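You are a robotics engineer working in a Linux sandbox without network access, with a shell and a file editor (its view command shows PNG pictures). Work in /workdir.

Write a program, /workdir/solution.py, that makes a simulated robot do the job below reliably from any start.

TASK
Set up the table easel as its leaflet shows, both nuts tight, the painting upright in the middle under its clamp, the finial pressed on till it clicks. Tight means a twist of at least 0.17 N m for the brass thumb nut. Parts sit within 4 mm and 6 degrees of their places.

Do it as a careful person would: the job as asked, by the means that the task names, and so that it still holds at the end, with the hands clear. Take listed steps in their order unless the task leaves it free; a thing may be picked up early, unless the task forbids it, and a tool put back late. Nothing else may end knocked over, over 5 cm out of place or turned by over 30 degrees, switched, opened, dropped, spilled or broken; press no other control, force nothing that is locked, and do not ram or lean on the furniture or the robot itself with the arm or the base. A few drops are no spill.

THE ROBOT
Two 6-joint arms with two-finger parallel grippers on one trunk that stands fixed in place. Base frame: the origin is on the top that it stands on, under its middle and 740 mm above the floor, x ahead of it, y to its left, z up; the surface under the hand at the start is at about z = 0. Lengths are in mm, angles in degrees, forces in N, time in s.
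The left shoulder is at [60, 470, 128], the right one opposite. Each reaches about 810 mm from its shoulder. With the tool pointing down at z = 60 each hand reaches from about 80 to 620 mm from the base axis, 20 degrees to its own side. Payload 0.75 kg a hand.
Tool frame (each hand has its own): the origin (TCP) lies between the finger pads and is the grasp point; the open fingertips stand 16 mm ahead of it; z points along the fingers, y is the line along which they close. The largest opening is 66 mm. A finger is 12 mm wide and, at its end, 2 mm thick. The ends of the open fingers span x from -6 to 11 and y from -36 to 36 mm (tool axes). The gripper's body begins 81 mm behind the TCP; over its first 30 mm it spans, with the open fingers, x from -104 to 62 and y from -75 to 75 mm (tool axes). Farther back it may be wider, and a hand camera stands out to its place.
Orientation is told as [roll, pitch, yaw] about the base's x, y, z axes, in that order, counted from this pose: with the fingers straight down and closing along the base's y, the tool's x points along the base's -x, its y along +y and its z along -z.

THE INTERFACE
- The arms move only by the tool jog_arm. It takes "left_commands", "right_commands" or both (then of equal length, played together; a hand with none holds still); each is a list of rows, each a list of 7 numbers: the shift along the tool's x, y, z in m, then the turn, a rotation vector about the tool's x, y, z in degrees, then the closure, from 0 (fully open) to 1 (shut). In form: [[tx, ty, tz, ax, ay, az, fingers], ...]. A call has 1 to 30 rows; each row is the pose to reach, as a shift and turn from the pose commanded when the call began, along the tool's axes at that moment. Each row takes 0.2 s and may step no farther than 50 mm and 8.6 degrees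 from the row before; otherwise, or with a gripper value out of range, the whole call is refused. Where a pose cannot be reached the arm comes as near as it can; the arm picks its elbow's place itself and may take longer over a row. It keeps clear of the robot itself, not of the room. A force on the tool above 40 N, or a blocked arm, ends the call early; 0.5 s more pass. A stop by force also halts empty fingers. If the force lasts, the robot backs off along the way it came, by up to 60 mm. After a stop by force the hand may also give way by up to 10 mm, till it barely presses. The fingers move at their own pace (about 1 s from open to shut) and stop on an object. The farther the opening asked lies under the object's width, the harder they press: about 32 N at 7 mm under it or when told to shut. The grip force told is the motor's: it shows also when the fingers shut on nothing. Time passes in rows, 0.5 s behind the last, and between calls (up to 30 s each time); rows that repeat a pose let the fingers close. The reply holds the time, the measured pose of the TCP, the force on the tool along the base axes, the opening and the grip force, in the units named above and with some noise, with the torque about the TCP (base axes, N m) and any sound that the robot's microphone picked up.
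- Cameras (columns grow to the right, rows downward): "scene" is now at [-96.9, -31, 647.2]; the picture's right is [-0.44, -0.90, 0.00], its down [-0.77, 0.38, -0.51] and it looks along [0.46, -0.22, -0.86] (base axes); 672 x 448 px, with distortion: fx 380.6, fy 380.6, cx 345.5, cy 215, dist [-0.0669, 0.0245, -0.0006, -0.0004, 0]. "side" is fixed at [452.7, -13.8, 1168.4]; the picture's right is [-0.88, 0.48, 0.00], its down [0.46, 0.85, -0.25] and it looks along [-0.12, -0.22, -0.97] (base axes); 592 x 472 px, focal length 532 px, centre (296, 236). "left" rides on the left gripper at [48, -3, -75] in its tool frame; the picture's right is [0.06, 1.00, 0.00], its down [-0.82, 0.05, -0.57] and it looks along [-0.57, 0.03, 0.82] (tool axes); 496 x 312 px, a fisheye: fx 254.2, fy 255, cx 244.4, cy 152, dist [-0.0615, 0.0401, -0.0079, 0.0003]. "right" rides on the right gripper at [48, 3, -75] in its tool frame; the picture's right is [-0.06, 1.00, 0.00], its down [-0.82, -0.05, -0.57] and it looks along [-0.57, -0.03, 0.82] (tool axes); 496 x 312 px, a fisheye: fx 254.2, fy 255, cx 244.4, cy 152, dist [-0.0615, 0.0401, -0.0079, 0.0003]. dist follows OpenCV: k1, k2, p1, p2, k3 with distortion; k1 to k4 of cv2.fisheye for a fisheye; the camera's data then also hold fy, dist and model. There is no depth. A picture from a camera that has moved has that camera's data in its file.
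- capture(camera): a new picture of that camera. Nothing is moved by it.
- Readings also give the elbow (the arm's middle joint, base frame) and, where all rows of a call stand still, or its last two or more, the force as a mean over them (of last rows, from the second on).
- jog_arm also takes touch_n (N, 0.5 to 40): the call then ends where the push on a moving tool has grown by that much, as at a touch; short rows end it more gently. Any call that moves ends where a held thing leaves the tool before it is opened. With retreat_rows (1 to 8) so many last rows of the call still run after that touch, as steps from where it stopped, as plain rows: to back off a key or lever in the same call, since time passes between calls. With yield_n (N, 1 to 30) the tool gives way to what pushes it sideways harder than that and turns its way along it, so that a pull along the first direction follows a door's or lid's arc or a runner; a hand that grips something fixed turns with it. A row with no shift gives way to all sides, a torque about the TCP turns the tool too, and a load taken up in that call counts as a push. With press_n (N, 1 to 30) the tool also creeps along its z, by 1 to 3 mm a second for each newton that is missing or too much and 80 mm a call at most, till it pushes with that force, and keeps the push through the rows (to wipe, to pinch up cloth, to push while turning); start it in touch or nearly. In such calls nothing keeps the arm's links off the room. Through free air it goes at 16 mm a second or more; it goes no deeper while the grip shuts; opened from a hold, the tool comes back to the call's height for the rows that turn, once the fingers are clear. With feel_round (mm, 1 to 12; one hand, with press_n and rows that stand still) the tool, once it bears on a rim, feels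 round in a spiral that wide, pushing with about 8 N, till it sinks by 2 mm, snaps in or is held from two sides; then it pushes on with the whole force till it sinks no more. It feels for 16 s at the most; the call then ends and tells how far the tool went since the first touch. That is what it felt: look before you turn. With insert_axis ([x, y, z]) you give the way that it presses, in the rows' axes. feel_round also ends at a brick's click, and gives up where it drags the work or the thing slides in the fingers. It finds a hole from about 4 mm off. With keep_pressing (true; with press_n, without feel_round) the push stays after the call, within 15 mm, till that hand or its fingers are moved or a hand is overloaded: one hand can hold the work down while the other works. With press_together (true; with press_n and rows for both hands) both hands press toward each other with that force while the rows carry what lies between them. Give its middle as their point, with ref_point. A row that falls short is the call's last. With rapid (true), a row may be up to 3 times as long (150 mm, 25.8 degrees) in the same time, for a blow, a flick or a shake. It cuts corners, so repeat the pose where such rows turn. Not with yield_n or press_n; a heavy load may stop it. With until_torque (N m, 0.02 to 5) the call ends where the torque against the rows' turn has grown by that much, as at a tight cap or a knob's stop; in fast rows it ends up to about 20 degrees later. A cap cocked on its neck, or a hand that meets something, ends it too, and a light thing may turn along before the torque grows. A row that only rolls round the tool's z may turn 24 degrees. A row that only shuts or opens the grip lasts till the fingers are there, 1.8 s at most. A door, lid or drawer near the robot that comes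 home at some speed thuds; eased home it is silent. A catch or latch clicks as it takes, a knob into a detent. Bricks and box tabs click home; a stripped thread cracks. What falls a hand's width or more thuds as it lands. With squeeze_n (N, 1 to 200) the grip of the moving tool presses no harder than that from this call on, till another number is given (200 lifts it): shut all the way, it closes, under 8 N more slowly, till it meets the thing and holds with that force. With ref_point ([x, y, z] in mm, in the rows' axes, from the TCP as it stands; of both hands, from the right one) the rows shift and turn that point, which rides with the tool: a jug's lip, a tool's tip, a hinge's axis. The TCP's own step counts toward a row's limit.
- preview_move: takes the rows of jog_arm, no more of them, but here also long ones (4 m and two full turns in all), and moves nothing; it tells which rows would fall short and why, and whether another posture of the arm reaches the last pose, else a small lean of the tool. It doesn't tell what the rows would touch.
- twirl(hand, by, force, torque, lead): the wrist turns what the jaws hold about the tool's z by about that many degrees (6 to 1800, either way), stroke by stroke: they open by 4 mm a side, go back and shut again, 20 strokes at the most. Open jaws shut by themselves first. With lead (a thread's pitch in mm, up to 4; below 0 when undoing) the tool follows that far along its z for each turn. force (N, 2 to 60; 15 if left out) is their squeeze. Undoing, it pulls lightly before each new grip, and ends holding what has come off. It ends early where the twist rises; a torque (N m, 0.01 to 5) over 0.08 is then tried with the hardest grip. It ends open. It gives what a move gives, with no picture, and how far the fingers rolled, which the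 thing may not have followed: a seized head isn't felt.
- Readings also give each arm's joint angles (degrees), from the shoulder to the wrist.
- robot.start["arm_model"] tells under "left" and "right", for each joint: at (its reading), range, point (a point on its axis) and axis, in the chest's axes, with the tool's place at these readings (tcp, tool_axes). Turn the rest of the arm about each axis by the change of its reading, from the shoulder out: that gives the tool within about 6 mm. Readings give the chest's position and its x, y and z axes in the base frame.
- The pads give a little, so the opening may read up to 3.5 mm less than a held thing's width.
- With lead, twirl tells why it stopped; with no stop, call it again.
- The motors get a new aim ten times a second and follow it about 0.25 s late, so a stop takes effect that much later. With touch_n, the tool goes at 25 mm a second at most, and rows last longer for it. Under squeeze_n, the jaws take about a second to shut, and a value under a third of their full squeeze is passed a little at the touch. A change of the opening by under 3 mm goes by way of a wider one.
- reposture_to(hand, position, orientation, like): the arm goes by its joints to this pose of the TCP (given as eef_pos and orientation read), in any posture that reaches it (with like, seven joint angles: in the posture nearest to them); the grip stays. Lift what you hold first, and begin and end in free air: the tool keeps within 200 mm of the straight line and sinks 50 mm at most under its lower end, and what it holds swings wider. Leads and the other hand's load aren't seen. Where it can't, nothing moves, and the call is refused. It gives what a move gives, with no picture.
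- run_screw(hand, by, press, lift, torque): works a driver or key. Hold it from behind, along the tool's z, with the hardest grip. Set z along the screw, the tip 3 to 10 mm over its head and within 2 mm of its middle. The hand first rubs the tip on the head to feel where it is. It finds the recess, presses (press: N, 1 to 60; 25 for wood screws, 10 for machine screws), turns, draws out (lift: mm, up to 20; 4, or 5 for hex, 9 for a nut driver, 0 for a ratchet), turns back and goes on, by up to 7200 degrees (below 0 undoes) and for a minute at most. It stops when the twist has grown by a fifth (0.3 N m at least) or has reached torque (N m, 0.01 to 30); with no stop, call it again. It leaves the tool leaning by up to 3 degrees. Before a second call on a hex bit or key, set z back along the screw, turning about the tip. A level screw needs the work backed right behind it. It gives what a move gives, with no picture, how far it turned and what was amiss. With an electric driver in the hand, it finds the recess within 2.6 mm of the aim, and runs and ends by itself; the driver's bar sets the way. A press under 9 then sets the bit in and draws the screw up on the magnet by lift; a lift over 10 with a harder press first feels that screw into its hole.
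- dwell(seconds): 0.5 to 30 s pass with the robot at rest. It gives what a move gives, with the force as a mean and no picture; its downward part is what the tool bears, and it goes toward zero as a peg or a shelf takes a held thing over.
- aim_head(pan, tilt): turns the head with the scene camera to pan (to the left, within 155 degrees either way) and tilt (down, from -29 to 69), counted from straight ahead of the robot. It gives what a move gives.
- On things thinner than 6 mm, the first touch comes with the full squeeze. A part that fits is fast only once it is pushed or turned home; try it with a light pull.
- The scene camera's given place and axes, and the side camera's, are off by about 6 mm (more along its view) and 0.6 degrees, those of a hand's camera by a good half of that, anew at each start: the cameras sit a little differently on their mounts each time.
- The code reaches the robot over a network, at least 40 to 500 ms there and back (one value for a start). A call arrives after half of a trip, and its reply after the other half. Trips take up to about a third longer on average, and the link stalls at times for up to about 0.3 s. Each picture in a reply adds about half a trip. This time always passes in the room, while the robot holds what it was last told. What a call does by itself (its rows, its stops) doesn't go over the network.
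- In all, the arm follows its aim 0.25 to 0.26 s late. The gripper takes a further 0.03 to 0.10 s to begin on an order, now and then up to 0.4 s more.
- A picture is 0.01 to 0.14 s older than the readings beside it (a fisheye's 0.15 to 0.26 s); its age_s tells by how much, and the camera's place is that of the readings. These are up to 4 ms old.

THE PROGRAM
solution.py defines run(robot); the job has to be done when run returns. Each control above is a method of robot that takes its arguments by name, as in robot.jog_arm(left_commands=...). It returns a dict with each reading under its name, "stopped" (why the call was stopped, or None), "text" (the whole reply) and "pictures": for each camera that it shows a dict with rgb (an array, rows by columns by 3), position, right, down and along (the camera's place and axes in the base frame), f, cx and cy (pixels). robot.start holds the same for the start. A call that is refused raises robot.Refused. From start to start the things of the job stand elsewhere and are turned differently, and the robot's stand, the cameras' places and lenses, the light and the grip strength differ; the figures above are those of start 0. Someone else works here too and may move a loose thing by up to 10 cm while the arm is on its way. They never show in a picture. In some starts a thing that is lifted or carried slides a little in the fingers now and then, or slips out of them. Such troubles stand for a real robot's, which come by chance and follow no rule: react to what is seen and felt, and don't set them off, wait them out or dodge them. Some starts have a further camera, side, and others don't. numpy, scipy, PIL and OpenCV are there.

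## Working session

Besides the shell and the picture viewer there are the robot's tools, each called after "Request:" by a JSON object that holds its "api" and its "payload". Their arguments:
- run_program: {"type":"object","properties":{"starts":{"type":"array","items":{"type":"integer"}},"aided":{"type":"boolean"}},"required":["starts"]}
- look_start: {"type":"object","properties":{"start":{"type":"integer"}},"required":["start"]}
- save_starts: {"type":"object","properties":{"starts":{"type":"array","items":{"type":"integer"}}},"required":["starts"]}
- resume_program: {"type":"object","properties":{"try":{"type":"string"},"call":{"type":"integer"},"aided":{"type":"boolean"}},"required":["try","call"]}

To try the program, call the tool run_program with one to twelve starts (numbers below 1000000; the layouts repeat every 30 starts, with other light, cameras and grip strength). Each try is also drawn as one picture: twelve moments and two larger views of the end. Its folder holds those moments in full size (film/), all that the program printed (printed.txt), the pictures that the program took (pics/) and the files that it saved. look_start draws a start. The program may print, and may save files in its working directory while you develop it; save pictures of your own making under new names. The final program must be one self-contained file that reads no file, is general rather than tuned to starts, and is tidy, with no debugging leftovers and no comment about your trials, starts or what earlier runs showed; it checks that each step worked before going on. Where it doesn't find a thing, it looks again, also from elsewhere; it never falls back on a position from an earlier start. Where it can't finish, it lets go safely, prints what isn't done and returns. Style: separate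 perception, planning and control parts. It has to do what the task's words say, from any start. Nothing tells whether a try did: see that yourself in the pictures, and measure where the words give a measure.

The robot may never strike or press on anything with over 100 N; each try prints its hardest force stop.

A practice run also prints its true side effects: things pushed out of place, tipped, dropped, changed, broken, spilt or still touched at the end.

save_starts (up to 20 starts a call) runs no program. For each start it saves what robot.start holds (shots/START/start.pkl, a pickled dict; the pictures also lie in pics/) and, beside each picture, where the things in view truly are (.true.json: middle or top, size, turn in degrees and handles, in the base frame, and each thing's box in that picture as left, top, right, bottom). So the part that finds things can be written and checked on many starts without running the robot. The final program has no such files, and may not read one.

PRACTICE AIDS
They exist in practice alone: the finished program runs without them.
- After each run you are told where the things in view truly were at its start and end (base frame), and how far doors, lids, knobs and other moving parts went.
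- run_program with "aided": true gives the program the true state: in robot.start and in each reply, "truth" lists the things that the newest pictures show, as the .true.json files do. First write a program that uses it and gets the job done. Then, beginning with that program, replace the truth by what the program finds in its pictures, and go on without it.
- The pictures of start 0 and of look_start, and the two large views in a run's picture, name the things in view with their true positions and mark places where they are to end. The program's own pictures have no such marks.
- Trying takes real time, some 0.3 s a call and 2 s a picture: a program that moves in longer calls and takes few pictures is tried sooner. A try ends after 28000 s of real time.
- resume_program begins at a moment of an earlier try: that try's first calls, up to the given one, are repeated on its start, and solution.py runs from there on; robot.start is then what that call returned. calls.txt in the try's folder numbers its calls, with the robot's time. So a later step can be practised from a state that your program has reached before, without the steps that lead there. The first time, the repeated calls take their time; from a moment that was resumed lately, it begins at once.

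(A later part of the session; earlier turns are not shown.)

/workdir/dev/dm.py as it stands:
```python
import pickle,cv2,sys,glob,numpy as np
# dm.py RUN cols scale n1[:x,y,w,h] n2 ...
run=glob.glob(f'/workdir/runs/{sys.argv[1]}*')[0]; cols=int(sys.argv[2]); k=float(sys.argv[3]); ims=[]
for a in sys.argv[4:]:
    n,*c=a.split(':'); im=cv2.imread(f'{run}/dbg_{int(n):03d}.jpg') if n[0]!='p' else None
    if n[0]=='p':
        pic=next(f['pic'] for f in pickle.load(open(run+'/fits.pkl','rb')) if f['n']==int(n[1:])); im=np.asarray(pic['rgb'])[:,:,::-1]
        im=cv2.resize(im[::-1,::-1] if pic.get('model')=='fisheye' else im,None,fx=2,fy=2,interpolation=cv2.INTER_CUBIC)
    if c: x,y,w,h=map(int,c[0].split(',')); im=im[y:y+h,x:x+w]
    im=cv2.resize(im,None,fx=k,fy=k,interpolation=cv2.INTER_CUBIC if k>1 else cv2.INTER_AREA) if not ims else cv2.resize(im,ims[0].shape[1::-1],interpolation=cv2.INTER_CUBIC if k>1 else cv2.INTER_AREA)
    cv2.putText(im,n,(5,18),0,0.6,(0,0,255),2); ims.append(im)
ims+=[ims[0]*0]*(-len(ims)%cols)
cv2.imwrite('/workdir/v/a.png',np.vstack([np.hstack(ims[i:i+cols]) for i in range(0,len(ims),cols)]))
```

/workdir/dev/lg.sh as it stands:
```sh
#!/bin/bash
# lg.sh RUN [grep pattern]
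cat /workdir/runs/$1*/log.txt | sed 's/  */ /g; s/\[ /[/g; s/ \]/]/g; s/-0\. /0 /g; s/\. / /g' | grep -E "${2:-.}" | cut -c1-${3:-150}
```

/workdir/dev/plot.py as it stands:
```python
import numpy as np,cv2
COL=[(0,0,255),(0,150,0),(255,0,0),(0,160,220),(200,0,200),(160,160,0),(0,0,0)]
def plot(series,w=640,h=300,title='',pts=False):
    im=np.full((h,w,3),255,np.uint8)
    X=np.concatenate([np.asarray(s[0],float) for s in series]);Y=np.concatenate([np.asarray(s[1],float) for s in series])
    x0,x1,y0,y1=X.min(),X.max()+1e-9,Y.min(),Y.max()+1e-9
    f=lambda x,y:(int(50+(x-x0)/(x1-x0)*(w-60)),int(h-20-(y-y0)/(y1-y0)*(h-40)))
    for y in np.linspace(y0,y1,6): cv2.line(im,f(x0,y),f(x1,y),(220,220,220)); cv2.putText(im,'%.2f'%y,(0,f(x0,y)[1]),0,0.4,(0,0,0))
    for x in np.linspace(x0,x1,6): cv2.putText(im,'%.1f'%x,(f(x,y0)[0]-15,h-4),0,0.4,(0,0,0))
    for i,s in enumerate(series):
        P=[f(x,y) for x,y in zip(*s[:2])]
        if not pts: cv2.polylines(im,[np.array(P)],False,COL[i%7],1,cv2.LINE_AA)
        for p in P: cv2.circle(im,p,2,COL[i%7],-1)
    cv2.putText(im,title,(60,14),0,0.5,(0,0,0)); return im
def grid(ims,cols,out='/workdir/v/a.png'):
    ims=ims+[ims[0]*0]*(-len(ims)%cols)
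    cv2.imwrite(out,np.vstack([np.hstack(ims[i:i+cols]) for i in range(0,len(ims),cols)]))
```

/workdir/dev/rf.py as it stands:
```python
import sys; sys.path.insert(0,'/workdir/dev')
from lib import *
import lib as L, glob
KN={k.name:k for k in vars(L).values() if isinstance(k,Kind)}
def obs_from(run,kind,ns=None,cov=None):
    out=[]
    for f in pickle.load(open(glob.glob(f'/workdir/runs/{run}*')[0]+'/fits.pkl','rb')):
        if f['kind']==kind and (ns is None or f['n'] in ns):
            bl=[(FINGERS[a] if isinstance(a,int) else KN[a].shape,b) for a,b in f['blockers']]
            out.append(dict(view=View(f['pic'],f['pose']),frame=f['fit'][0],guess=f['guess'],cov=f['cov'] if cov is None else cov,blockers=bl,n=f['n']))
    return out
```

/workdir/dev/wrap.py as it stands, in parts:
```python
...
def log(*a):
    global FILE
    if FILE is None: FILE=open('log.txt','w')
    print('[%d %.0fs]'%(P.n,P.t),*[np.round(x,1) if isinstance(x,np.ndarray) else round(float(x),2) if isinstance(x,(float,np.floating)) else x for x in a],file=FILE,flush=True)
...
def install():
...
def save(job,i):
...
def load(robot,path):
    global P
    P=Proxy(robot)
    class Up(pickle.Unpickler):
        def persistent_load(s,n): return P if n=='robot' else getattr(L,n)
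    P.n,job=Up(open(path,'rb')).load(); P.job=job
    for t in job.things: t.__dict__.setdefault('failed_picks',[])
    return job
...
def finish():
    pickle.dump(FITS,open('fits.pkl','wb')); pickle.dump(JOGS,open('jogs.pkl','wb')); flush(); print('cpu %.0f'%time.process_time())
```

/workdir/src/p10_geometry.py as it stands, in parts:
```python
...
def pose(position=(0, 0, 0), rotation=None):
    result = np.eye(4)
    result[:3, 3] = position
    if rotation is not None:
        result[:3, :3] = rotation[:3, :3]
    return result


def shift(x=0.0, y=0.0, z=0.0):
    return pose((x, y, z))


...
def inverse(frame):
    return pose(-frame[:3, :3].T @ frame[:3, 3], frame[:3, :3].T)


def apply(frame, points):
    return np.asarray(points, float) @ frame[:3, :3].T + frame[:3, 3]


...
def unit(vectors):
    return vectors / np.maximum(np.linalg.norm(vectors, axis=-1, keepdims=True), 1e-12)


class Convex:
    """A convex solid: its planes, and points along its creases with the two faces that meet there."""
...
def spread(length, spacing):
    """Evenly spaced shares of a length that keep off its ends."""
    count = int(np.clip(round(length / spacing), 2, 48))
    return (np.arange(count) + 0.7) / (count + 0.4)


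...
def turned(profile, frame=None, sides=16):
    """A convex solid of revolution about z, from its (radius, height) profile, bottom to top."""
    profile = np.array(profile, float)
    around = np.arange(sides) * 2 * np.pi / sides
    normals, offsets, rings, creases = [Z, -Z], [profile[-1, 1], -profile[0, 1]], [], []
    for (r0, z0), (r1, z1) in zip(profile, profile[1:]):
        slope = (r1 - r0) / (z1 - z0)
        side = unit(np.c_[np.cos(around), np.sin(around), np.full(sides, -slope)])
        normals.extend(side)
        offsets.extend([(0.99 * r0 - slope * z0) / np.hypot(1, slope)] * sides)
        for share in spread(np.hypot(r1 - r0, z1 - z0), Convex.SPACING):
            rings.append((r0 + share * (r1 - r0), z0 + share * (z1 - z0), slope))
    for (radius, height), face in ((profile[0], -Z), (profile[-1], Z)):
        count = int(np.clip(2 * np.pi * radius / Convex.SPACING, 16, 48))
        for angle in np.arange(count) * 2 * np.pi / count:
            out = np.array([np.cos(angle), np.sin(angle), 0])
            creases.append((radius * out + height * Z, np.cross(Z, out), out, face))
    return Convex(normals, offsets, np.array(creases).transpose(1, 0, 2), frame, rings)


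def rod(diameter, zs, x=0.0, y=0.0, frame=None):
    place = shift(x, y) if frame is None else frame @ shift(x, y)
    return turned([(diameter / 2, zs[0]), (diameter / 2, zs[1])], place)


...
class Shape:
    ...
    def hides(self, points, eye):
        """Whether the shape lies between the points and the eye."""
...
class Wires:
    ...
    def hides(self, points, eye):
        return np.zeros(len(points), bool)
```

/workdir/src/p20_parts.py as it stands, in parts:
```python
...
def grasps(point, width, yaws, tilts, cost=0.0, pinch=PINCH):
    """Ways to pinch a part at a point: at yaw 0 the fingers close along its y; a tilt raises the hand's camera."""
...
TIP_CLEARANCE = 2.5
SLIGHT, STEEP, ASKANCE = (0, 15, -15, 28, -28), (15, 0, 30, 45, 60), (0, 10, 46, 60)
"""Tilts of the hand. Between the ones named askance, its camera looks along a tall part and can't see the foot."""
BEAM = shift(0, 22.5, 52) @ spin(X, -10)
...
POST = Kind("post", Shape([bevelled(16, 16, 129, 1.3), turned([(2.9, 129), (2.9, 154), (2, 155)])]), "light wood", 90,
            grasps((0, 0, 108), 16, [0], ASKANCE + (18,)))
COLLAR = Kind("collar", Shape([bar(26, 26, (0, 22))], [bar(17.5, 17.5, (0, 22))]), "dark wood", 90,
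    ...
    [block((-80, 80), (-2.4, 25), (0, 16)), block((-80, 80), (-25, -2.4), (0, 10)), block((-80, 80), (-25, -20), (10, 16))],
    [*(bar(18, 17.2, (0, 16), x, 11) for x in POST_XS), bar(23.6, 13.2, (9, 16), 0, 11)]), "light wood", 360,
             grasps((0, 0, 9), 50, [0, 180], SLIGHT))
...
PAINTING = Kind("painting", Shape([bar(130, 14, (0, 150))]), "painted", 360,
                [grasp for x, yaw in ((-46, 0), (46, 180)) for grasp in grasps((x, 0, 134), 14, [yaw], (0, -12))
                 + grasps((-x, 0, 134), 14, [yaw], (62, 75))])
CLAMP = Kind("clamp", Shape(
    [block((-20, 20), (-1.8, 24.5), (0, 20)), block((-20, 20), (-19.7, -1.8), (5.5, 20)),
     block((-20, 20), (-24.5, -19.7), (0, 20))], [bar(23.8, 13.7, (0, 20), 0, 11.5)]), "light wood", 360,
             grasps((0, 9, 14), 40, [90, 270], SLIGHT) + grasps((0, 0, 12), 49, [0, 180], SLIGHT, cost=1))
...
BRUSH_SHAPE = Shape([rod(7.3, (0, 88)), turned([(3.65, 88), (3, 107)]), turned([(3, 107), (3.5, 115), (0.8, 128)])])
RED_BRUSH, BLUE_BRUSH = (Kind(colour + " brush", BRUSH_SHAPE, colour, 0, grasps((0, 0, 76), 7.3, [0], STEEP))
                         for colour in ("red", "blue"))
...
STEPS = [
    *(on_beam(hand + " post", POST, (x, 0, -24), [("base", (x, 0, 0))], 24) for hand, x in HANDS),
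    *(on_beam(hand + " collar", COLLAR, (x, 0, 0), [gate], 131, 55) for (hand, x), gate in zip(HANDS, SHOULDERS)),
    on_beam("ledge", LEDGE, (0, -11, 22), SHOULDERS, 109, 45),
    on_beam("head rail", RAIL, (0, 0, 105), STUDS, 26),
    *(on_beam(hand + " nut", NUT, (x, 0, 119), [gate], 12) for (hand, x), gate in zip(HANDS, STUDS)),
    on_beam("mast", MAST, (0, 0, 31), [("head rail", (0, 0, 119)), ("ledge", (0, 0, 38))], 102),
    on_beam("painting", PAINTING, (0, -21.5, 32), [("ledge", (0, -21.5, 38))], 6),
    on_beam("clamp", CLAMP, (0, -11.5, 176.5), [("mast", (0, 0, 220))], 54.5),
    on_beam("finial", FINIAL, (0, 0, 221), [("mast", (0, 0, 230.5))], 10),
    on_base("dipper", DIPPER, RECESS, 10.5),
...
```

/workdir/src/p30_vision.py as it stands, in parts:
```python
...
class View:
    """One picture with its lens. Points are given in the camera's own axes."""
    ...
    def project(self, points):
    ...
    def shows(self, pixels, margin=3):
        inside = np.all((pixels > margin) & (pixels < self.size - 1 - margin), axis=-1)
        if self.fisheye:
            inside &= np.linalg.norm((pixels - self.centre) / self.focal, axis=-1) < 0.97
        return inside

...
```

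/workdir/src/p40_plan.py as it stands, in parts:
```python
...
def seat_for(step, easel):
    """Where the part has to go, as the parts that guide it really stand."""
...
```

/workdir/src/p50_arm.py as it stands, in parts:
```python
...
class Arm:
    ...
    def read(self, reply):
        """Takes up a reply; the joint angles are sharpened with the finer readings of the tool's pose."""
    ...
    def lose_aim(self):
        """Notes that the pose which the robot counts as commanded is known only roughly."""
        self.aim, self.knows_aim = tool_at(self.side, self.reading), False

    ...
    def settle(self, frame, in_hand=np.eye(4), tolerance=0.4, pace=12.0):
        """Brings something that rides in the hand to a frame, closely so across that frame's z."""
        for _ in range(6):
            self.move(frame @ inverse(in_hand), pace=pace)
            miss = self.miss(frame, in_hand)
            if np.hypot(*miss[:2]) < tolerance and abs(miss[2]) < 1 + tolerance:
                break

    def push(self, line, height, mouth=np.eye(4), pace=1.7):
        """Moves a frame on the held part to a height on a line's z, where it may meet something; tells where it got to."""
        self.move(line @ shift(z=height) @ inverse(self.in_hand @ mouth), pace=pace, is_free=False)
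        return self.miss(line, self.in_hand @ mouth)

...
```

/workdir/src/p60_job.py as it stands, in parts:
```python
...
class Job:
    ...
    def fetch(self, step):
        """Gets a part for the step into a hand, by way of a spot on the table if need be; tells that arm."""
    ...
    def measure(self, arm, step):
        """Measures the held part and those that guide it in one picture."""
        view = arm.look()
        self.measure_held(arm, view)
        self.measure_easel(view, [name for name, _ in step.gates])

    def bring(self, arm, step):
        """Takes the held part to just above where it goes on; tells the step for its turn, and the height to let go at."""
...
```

Request:
{"api": "resume_program", "payload": {"try": "027_start2", "call": 497, "aided": true}}

```text
start 2: the program ran to its end; ended at 856 s after 13 calls; force stops 0; side effects: none; picture: runs/028_start2/film.png
truly, at the start (base frame, mm): easel base middle [261.0, -224.0, 28.0], turned -84.0 degrees; easel post middle [338.0, -398.0, 84.0], turned -89.0 degrees; square collar middle [351.0, -59.0, 11.0], turned -111.0 degrees; easel post middle [393.0, -397.0, 84.0], turned -89.0 degrees; square collar middle [303.0, -51.0, 11.0], turned -103.0 degrees; canvas ledge middle [162.0, 0.0, 8.0], turned -109.0 degrees; head rail middle [275.0, 50.0, 7.0], turned -83.0 degrees; easel mast middle [448.0, -395.0, 106.0], turned -89.0 degrees; tulip painting middle [453.0, -41.0, 83.0], turned -78.0 degrees; canvas clamp middle [363.0, 103.0, 10.0], turned -79.0 degrees; water dipper middle [496.0, -494.0, 19.0], turned -119.0 degrees; short round brush middle [243.0, -400.0, 70.0], turned -89.0 degrees; short round brush middle [288.0, -399.0, 70.0], turned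 -89.0 degrees; brass thumb nut middle [216.0, -469.0, 7.0], turned -22.0 degrees; brass thumb nut middle [279.0, -510.0, 7.0], turned 2.0 degrees; wooden finial middle [386.0, -476.0, 11.0], turned 21.0 degrees
truly, at the end (base frame, mm): easel base middle [261.0, -225.0, 28.0], turned -84.0 degrees; easel post middle [298.0, -271.0, 105.0], turned -85.0 degrees; easel post middle [289.0, -172.0, 105.0], turned -86.0 degrees; canvas ledge middle [279.0, -223.0, 83.0], turned -84.0 degrees; head rail middle [304.0, -221.0, 162.0], turned -84.0 degrees; easel mast middle [307.0, -220.0, 177.0], turned 96.0 degrees; tulip painting middle [282.0, -222.0, 161.0], turned -84.0 degrees; canvas clamp middle [307.0, -221.0, 237.0], turned -84.0 degrees; water dipper middle [496.0, -494.0, 19.0], turned -119.0 degrees; short round brush middle [243.0, -400.0, 70.0], turned -89.0 degrees; short round brush middle [288.0, -399.0, 70.0], turned -89.0 degrees; brass thumb nut middle [311.0, -270.0, 176.0], turned -176.0 degrees; brass thumb nut middle [301.0, -171.0, 176.0], turned 111.0 degrees; wooden finial middle [386.0, -476.0, 11.0], turned 21.0 degrees; blue dropper bottle middle [383.0, 350.0, 36.0], turned -90.0 degrees; gear bridge middle [433.0, 550.0, 19.0], turned -90.0 degrees
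cpu 12
```

```bash
cd /workdir && dev/lg.sh 028 . 160 | head -50; ls runs/028_start2 | grep dbg
```

```text
[502 824s] view [-0.1 0.9 -0.3] 4.08
[502 824s] fit base 0.00/0 [0 0 0 0 0 0.]
[502 824s] fit ledge 0.00/0 [0 0 0 0 0 0.]
[502 824s] fit head rail 0.96/25 [-0.2 -0.4 -1.2 0.1 -0.4 -0.1]
[502 824s] fit mast 0.76/56 [-0.1 -0.5 -4.2 0.2 0.5 -0.1]
[502 824s] fit painting 0.83/64 [-0.3 -0.2 -4.1 -1 -1.6 0.]
[502 824s] fit clamp 0.88/124 [-0.7 1 -0.7 -1.1 -0.5 -0.1]
[504 832s] view [0.3 0.9 -0.4] 2.72
[504 832s] fit base 0.79/129 [-0.8 0 -0.4 0 0 0.2]
[504 832s] fit ledge 0.69/61 [0.3 0.2 -0.9 0.8 0.7 0.2]
[504 832s] fit head rail 0.80/39 [0.8 0.4 -0.1 0.3 0.4 -0.4]
[504 832s] fit mast 0.80/44 [-0.1 -0.2 -3.3 0.6 0.3 -0.2]
[504 832s] fit painting 0.84/145 [0.3 -0.2 0.1 -0.8 0 -0.]
[504 832s] fit clamp 0.80/117 [0.3 1.5 -0.1 -0.6 -0.1 -0.3]
[508 849s] view [0.9 0.1 -0.4] 1.07
[508 849s] fit base 0.75/115 [0.3 -0.3 0.1 0 0 -0.]
[508 849s] fit ledge 0.74/109 [0.4 0.6 0 2.3 0.5 0.1]
[508 849s] fit head rail 0.00/0 [0 0 0 0 0 0.]
[508 849s] fit mast 0.75/9 [0 0 -3.5 -0.1 -0.3 0.]
[508 849s] fit painting 0.75/105 [-0.1 0.9 -0.1 -0.9 0.1 0.4]
[508 849s] fit clamp 0.82/83 [0.8 0.9 0.2 -2.3 0 0.4]
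[510 856s] view [0.1 -0.9 -0.5] 20.76
[510 856s] fit base 1.00/138 [0.7 0.3 -0.5 0 0 0.1]
[510 856s] fit ledge 0.57/130 [0.8 0.4 -1.8 1.6 -0.2 -0.8]
[510 856s] fit head rail 0.80/44 [1.1 -0.7 -2.1 0.1 1.1 0.1]
[510 856s] fit mast 0.76/45 [0 -0.1 -3 0.1 0 0.4]
[510 856s] fit painting 0.68/136 [1.2 0.2 -1.1 -0.6 -0.2 -0.3]
[510 856s] fit clamp 0.85/121 [0.9 0.8 -0.4 0.1 -0.8 0.5]
dbg_502.jpg
dbg_504.jpg
dbg_508.jpg
dbg_510.jpg
```

```bash
cd /workdir && python3 dev/dm.py 028 2 0.9 p502 p504 508 510
```

```text
(no output)
```

View /workdir/v/a.png

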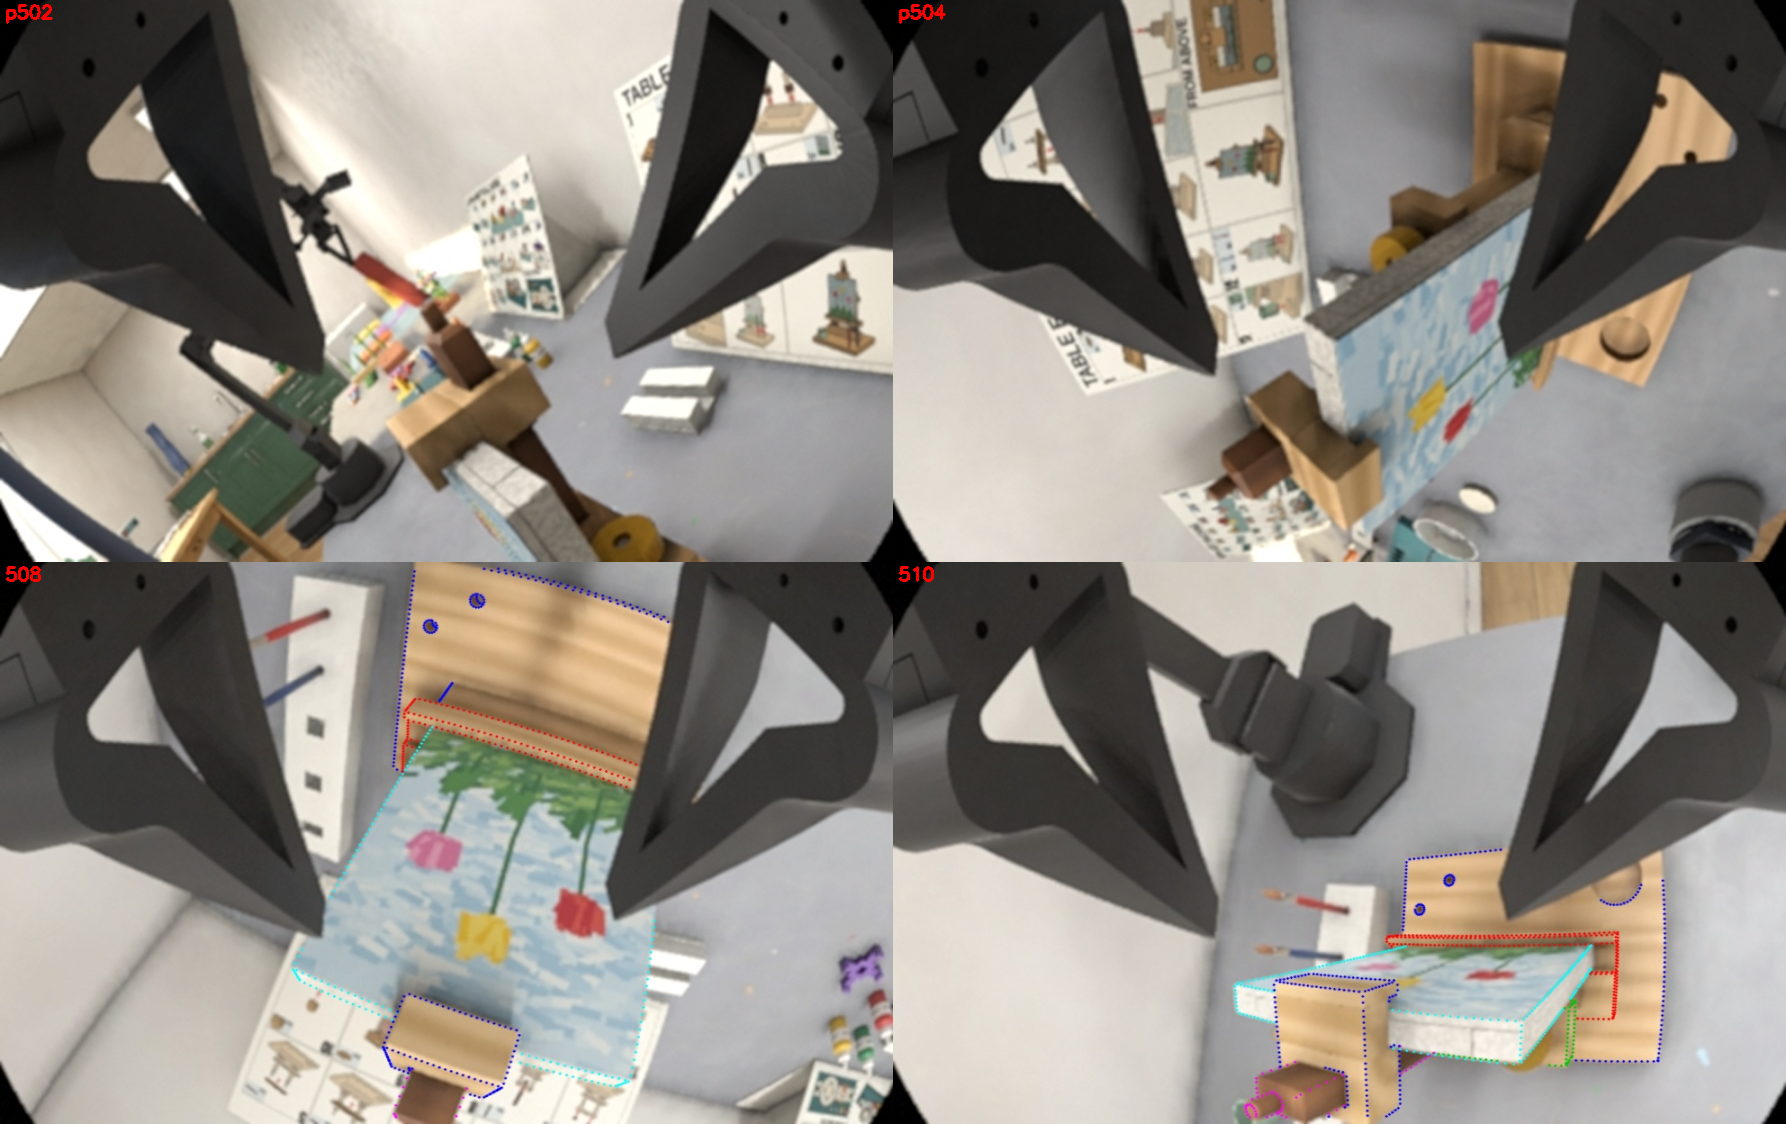

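```bash
cd /workdir && python3 - <<'E'
p='src/p20_parts.py'; s=open(p).read()
s=s.replace("bar(23.6, 13.2, (9, 16), 0, 11)","bar(23.6, 13.2, (5, 16), 0, 11)")
s=s.replace('MAST, (0, 0, 31), [("head rail", (0, 0, 119)), ("ledge", (0, 0, 38))], 102)','MAST, (0, 0, 27), [("head rail", (0, 0, 119)), ("ledge", (0, 0, 38))], 106)')
s=s.replace('[("mast", (0, 0, 220))], 54.5)','[("mast", (0, 0, 216))], 50.5)')
s=s.replace('FINIAL, (0, 0, 221), [("mast", (0, 0, 230.5))], 10)','FINIAL, (0, 0, 217), [("mast", (0, 0, 226.5))], 10)')
s=s.replace("grasps((0, 0, 108), 16, [0], ASKANCE + (18,)))","grasps((0, 0, 108), 16, [0], ASKANCE))")
s=s.replace("(15, 0, 30, 45, 60), (0, 10, 46, 60)","(15, 0, 30, 45, 60), (0, 14, 40, 58)")
s=s.replace("grasps((0, 0, 76), 7.3, [0], STEEP))","grasps((0, 0, 76), 7.3, [0], ASKANCE))")
s=s.replace("SLIGHT, STEEP, ASKANCE = (0, 15, -15, 28, -28), (15, 0, 30, 45, 60), (0, 14, 40, 58)","SLIGHT, ASKANCE = (0, 15, -15, 28, -28), (0, 14, 40, 58)")
s=s.replace("[yaw], (0, -12))","[yaw], (0, 8, -12))").replace("[yaw], (62, 75))","[yaw], (54, 66))")
open(p,'w').write(s)
E
cat > solution.py <<'E'
import sys; sys.path.insert(0,'/workdir/dev')
import wrap as W
from lib import *
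def run(robot):
    W.install(); job=W.load(robot,'/workdir/runs/027_start2/ck_10.pkl'); W.P.n=510
    arm=job.arms['right']; arm.read(robot.start); arm.lose_aim(); arm.closure=0
    m=job.easel['mast']; like=inverse(BEAM@shift(z=31))@m.step.place; m.step=STEPS[8]._replace(place=STEPS[8].place@like); m.frame=seat_for(m.step,job.easel)
    th=[t for t in job.things if t.kind is CLAMP][0]; st=STEPS[10]; th.step=st; th.frame=seat_for(st,job.easel); job.easel['clamp']=th
    W.save(job,11)
    try:
        step=STEPS[11]; arm=job.fetch(step); step,release=job.bring(arm,step); W.save(job,'b')
        job.measure(arm,step); seat=seat_for(step,job.easel)
        arm.settle(seat@shift(z=13),arm.in_hand,pace=5)
        for h in (8,5,2,-1,-4,-8,-12,-16,-20):
            r=arm.push(seat,h); W.log(h,r,np.array(arm.reply['right_force']),arm.opening)
            if 'click' in arm.reply['text']: break
        job.measure(arm,step)
    except Exception: W.log(W.traceback.format_exc()[-600:])
    W.finish()
E
```

```text
(no output)
```

Request:
{"api": "resume_program", "payload": {"try": "028_start2", "call": 510, "aided": true}}

```text
start 2: the program ran to its end; ended at 870 s after 4 calls; force stops 0; side effects: none; picture: runs/029_start2/film.png
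truly, at the start (base frame, mm): easel base middle [261.0, -224.0, 28.0], turned -84.0 degrees; easel post middle [338.0, -398.0, 84.0], turned -89.0 degrees; square collar middle [351.0, -59.0, 11.0], turned -111.0 degrees; easel post middle [393.0, -397.0, 84.0], turned -89.0 degrees; square collar middle [303.0, -51.0, 11.0], turned -103.0 degrees; canvas ledge middle [162.0, 0.0, 8.0], turned -109.0 degrees; head rail middle [275.0, 50.0, 7.0], turned -83.0 degrees; easel mast middle [448.0, -395.0, 106.0], turned -89.0 degrees; tulip painting middle [453.0, -41.0, 83.0], turned -78.0 degrees; canvas clamp middle [363.0, 103.0, 10.0], turned -79.0 degrees; water dipper middle [496.0, -494.0, 19.0], turned -119.0 degrees; short round brush middle [243.0, -400.0, 70.0], turned -89.0 degrees; short round brush middle [288.0, -399.0, 70.0], turned -89.0 degrees; brass thumb nut middle [216.0, -469.0, 7.0], turned -22.0 degrees; brass thumb nut middle [279.0, -510.0, 7.0], turned 2.0 degrees; wooden finial middle [386.0, -476.0, 11.0], turned 21.0 degrees
truly, at the end (base frame, mm): easel base middle [261.0, -225.0, 28.0], turned -84.0 degrees; canvas ledge middle [279.0, -223.0, 83.0], turned -84.0 degrees; head rail middle [304.0, -221.0, 162.0], turned -84.0 degrees; easel mast middle [307.0, -220.0, 177.0], turned 96.0 degrees; tulip painting middle [282.0, -222.0, 161.0], turned -84.0 degrees; canvas clamp middle [307.0, -221.0, 237.0], turned -84.0 degrees; water dipper middle [496.0, -494.0, 19.0], turned -119.0 degrees; short round brush middle [243.0, -400.0, 70.0], turned -89.0 degrees; short round brush middle [288.0, -399.0, 70.0], turned -89.0 degrees; wooden finial middle [386.0, -476.0, 11.0], turned 21.0 degrees; peg block middle [348.0, -398.0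, 14.0], turned -89.0 degrees; blue dropper bottle middle [383.0, 350.0, 36.0], turned -90.0 degrees; gear bridge middle [433.0, 550.0, 19.0], turned -90.0 degrees; spinner base middle [285.0, 550.0, 47.0], turned -90.0 degrees; green dropper bottle middle [453.0, 345.0, 36.0], turned -90.0 degrees; wooden rest middle [433.0, 550.0, 6.0], turned -90.0 degrees
cpu 3
```

```bash
cd /workdir && dev/lg.sh 029 . 200 | grep -v " push" | head -50; ls runs/029_start2 | grep dbg
```

```text
[510 856s] == checkpoint 11
[510 856s] work [382.7 -471 0.] right cost 2.07 tilt 15.0 w 22 
[514 870s] fit finial 0.00/0 [0 0 0 0 0 0.]
[514 870s] Traceback (most recent call last):
 File "solution.py", line 11, in run
 step=STEPS[11]; arm=job.fetch(step); step,release=job.bring(arm,step); W.save(job,'b')
 ~~~~~~~~~^^^^^^
 File "/workdir/src/p60_job.py", line 116, in fetch
 self.sight(arm, thing, ROUGH)
 ~~~~~~~~~~^^^^^^^^^^^^^^^^^^^
 File "/workdir/src/p60_job.py", line 106, in sight
 raise Setback("the part isn't where it was seen")
lib.Setback: the part isn't where it was seen
dbg_514.jpg
```

```bash
cd /workdir && python3 dev/dm.py 029 1 1 514
```

```text
(no output)
```

View /workdir/v/a.png

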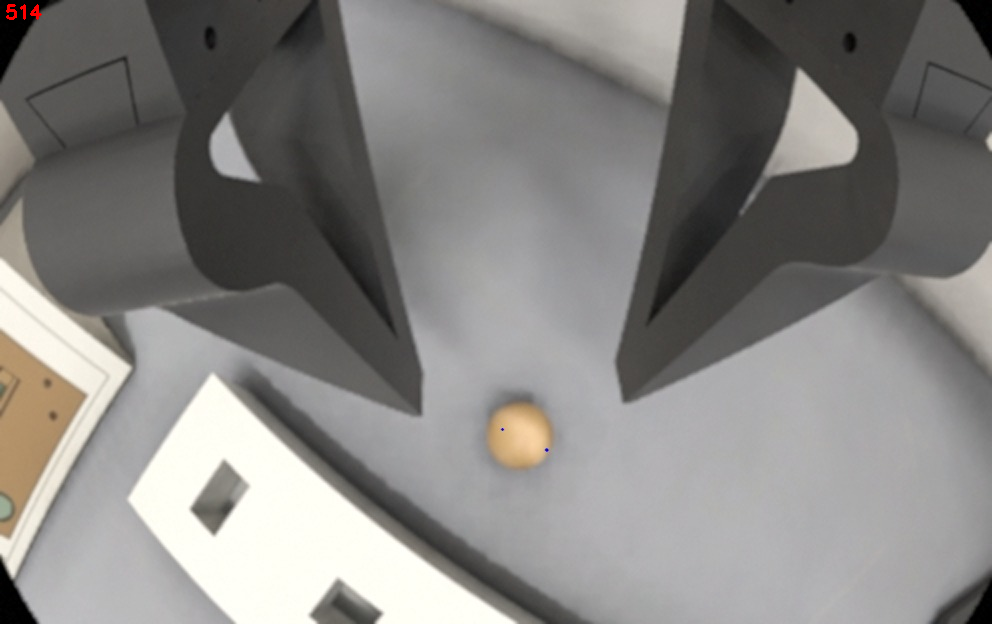

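```bash
cd /workdir && python3 - <<'E'
p='src/p10_geometry.py'; s=open(p).read()
old=s[s.index("    normals, offsets, rings, creases = [Z, -Z]"):s.index("def rod(")]
new='''    normals, offsets, rings, creases = [Z, -Z], [profile[-1, 1], -profile[0, 1]], [], []
    for (r0, z0), (r1, z1) in zip(profile, profile[1:]):
        slope = (r1 - r0) / (z1 - z0)
        side = unit(np.c_[np.cos(around), np.sin(around), np.full(sides, -slope)])
        normals.extend(side)
        offsets.extend([(0.99 * r0 - slope * z0) / np.hypot(1, slope)] * sides)
        for share in spread(np.hypot(r1 - r0, z1 - z0), Convex.SPACING):
            rings.append((r0 + share * (r1 - r0), z0 + share * (z1 - z0), slope))
    runs = unit(np.r_[[(1, 0)], np.diff(profile, axis=0), [(-1, 0)]])
    for (radius, height), *pair in zip(profile, runs, runs[1:]):
        count = int(np.clip(2 * np.pi * radius / Convex.SPACING, 16, 48))
        for angle in np.arange(count) * 2 * np.pi / count:
            out = np.array([np.cos(angle), np.sin(angle), 0])
            creases.append((radius * out + height * Z, np.cross(Z, out), *(up * out - wide * Z for wide, up in pair)))
    return Convex(normals, offsets, np.array(creases).transpose(1, 0, 2), frame, rings)


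'''
s=s.replace(old,new)
open(p,'w').write(s)
E
cat > /tmp/a.py <<'E'
import sys; sys.path.insert(0,'/workdir/dev')
from rf import *
ims=[]
for run in ('025','026','027'):
    seen=set()
    for f in pickle.load(open(glob.glob(f'/workdir/runs/{run}*')[0]+'/fits.pkl','rb')):
        if f['n'] in seen: continue
        seen.add(f['n']); v=View(f['pic'],f['pose']); p=np.array([386,-476,11.]); c=apply(inverse(v.pose),p); u=v.project(c)
        d=unit(p-v.pose[:3,3])
        if v.shows(u,20) and c[2]>0 and not any((FINGERS[a] if isinstance(a,int) else KN[a].shape).hides(apply(inverse(b),c[None]),inverse(b)[:3,3])[0] for a,b in f['blockers']):
            r=np.linalg.norm(c); up=v.project(apply(inverse(v.pose),p+Z))-u
            M=cv2.getRotationMatrix2D(tuple(u),np.degrees(np.arctan2(up[0],-up[1])),r/40); M[:,2]+=(120,120)-u
            im=cv2.warpAffine(v.rgb[:,:,::-1].astype(np.uint8),M,(240,240),flags=cv2.INTER_CUBIC)
            cv2.putText(im,'%s/%d %.0f d%.0f'%(run,f['n'],np.degrees(np.arcsin(-d[2])),r),(3,14),0,0.45,(0,0,255),1); ims.append((-d[2]*r**.5,im))
ims=[i for _,i in sorted(ims,key=lambda x:x[0])][:12]; ims+=[ims[0]*0]*(12-len(ims))
cv2.imwrite('/workdir/v/a.png',np.vstack([np.hstack(ims[:6]),np.hstack(ims[6:])]))
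E
python3 /tmp/a.py
```

```text
(no output)
```

View /workdir/v/a.png

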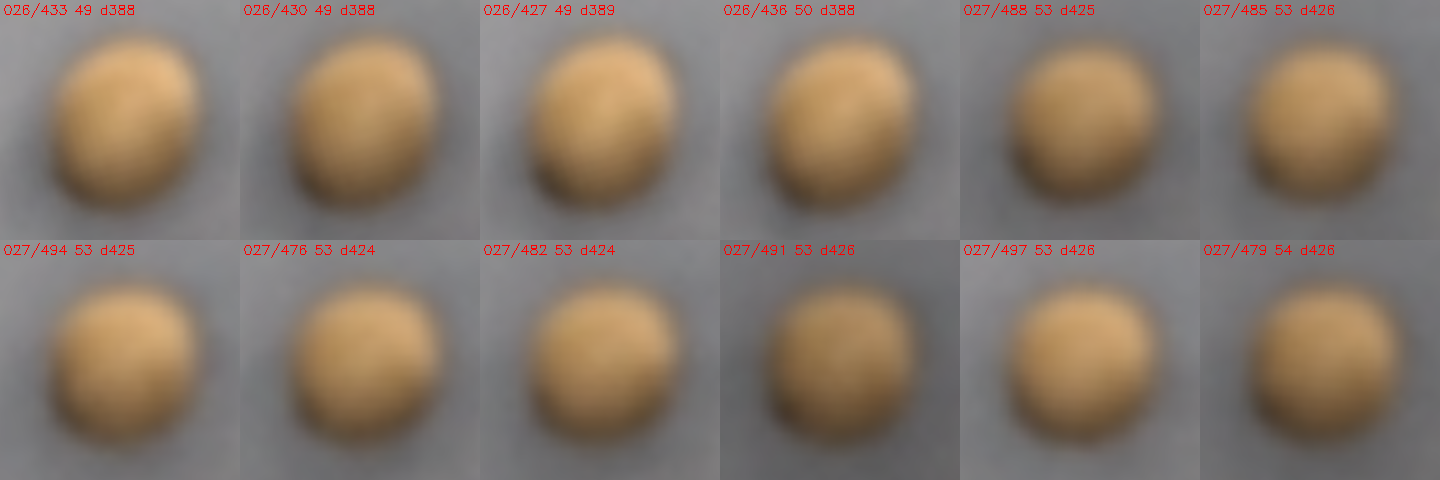

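Request:
{"api": "resume_program", "payload": {"try": "028_start2", "call": 510, "aided": true}}

```text
start 2: the program ran to its end; ended at 909 s after 28 calls; force stops 0; side effects: ez finial is still touched; picture: runs/030_start2/film.png
truly, at the start (base frame, mm): easel base middle [261.0, -224.0, 28.0], turned -84.0 degrees; easel post middle [338.0, -398.0, 84.0], turned -89.0 degrees; square collar middle [351.0, -59.0, 11.0], turned -111.0 degrees; easel post middle [393.0, -397.0, 84.0], turned -89.0 degrees; square collar middle [303.0, -51.0, 11.0], turned -103.0 degrees; canvas ledge middle [162.0, 0.0, 8.0], turned -109.0 degrees; head rail middle [275.0, 50.0, 7.0], turned -83.0 degrees; easel mast middle [448.0, -395.0, 106.0], turned -89.0 degrees; tulip painting middle [453.0, -41.0, 83.0], turned -78.0 degrees; canvas clamp middle [363.0, 103.0, 10.0], turned -79.0 degrees; water dipper middle [496.0, -494.0, 19.0], turned -119.0 degrees; short round brush middle [243.0, -400.0, 70.0], turned -89.0 degrees; short round brush middle [288.0, -399.0, 70.0], turned -89.0 degrees; brass thumb nut middle [216.0, -469.0, 7.0], turned -22.0 degrees; brass thumb nut middle [279.0, -510.0, 7.0], turned 2.0 degrees; wooden finial middle [386.0, -476.0, 11.0], turned 21.0 degrees
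truly, at the end (base frame, mm): easel base middle [261.0, -225.0, 28.0], turned -84.0 degrees; easel post middle [289.0, -172.0, 105.0], turned -86.0 degrees; canvas ledge middle [278.0, -223.0, 83.0], turned -84.0 degrees; head rail middle [304.0, -221.0, 162.0], turned -84.0 degrees; easel mast middle [307.0, -220.0, 177.0], turned 96.0 degrees; tulip painting middle [282.0, -222.0, 161.0], turned -84.0 degrees; canvas clamp middle [306.0, -220.0, 237.0], turned -84.0 degrees; water dipper middle [496.0, -494.0, 19.0], turned -119.0 degrees; short round brush middle [243.0, -400.0, 70.0], turned -89.0 degrees; short round brush middle [288.0, -399.0, 70.0], turned -89.0 degrees; brass thumb nut middle [311.0, -270.0, 176.0], turned -176.0 degrees; brass thumb nut middle [301.0, -170.0, 176.0], turned 111.0 degrees; wooden finial middle [325.0, -218.0, 276.0], turned -11.0 degrees; peg block middle [348.0, -398.0, 14.0], turned -89.0 degrees; blue dropper bottle middle [383.0, 350.0, 36.0], turned -90.0 degrees; slotted block middle [453.0, -41.0, 14.0], turned -78.0 degrees
cpu 9
```

```bash
cd /workdir && dev/lg.sh 030 . 200 | grep -v " push" | head -50; ls runs/030_start2 | grep dbg
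```

```text
[510 856s] == checkpoint 11
[510 856s] work [382.7 -471 0.] right cost 2.07 tilt 15.0 w 22 
[514 870s] fit finial 0.58/18 [-0.3 -7.9 -0.1 0 0 0.]
[517 873s] fit finial 0.78/28 [0.2 -0.2 -0.1 0 0 0.]
[523 882s] picked 20.6 q [-8 9 111 11 71 38.]
[525 886s] fit finial 0.65/20 [-0.2 0.3 1.7 0.4 0.2 0.]
[525 886s] fit base 0.91/116 [0.1 -0.3 -0.3 0 0 0.1]
[525 886s] fit mast 0.56/33 [0 -0.1 0 0.2 -0.1 0.]
[526 890s] brought; release 0.0 q [32 3 74 19 105 123.]
[526 890s] == checkpoint b
[527 890s] fit finial 0.65/20 [0 1.1 2 0.4 0 -0.]
[527 890s] fit base 0.93/140 [-0.1 -0.3 -0.2 0 0 -0.]
[527 890s] fit mast 0.38/17 [0.7 0.6 0 -0.6 2.6 0.1]
[529 894s] 8 [0 0.1 7.6 0 -0.3 0.3] [1.7 1.7 0.3] 20.5
[530 895s] 5 [0.6 1 4.9 0.1 -0.2 -0.] [4.3 2 5.2] 20.5
[531 896s] reply jog_arm heard: snap
[531 896s] 2 [-0.7 0.1 4 0.4 -0.4 0.2] [2.3 1.3 3.2] 20.5
[532 898s] -1 [-0.3 1.4 2.6 0.9 -0.4 -0.1] [1.6 0.7 10.3] 20.5
[533 900s] -4 [-1.4 1.1 1 1.1 -0.5 0.1] [3 -0.8 13.1] 20.5
[534 902s] -8 [-0.4 2.5 -0.4 1.7 -0.8 -0.] [3.2 0.8 17.] 20.5
[535 904s] -12 [-0.6 2.7 -4.3 1.7 -0.8 0.1] [4.9 1.1 16.6] 20.5
[536 906s] -16 [-1.7 1.5 -12.8 1 -0.3 0.2] [0.5 -0.8 5.] 18.6
[537 908s] -20 [-0.4 3.2 -12.9 1.7 -0.8 0.1] [5.2 1.3 16.4] 18.6
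[538 908s] fit finial 0.48/12 [0.3 -2.3 2.7 0.3 0.1 0.]
[538 908s] fit base 0.84/94 [-0.2 0.5 -0.2 0 0 -0.1]
[538 908s] fit mast 0.50/8 [0.1 -0.1 0 0.4 0.5 -0.]
dbg_514.jpg
dbg_517.jpg
dbg_525.jpg
dbg_527.jpg
dbg_538.jpg
```

```bash
cd /workdir && python3 dev/dm.py 030 4 1.5 517:370,260,280,280 525:370,260,280,280 527:370,260,280,280 538:370,260,280,280
```

```text
(no output)
```

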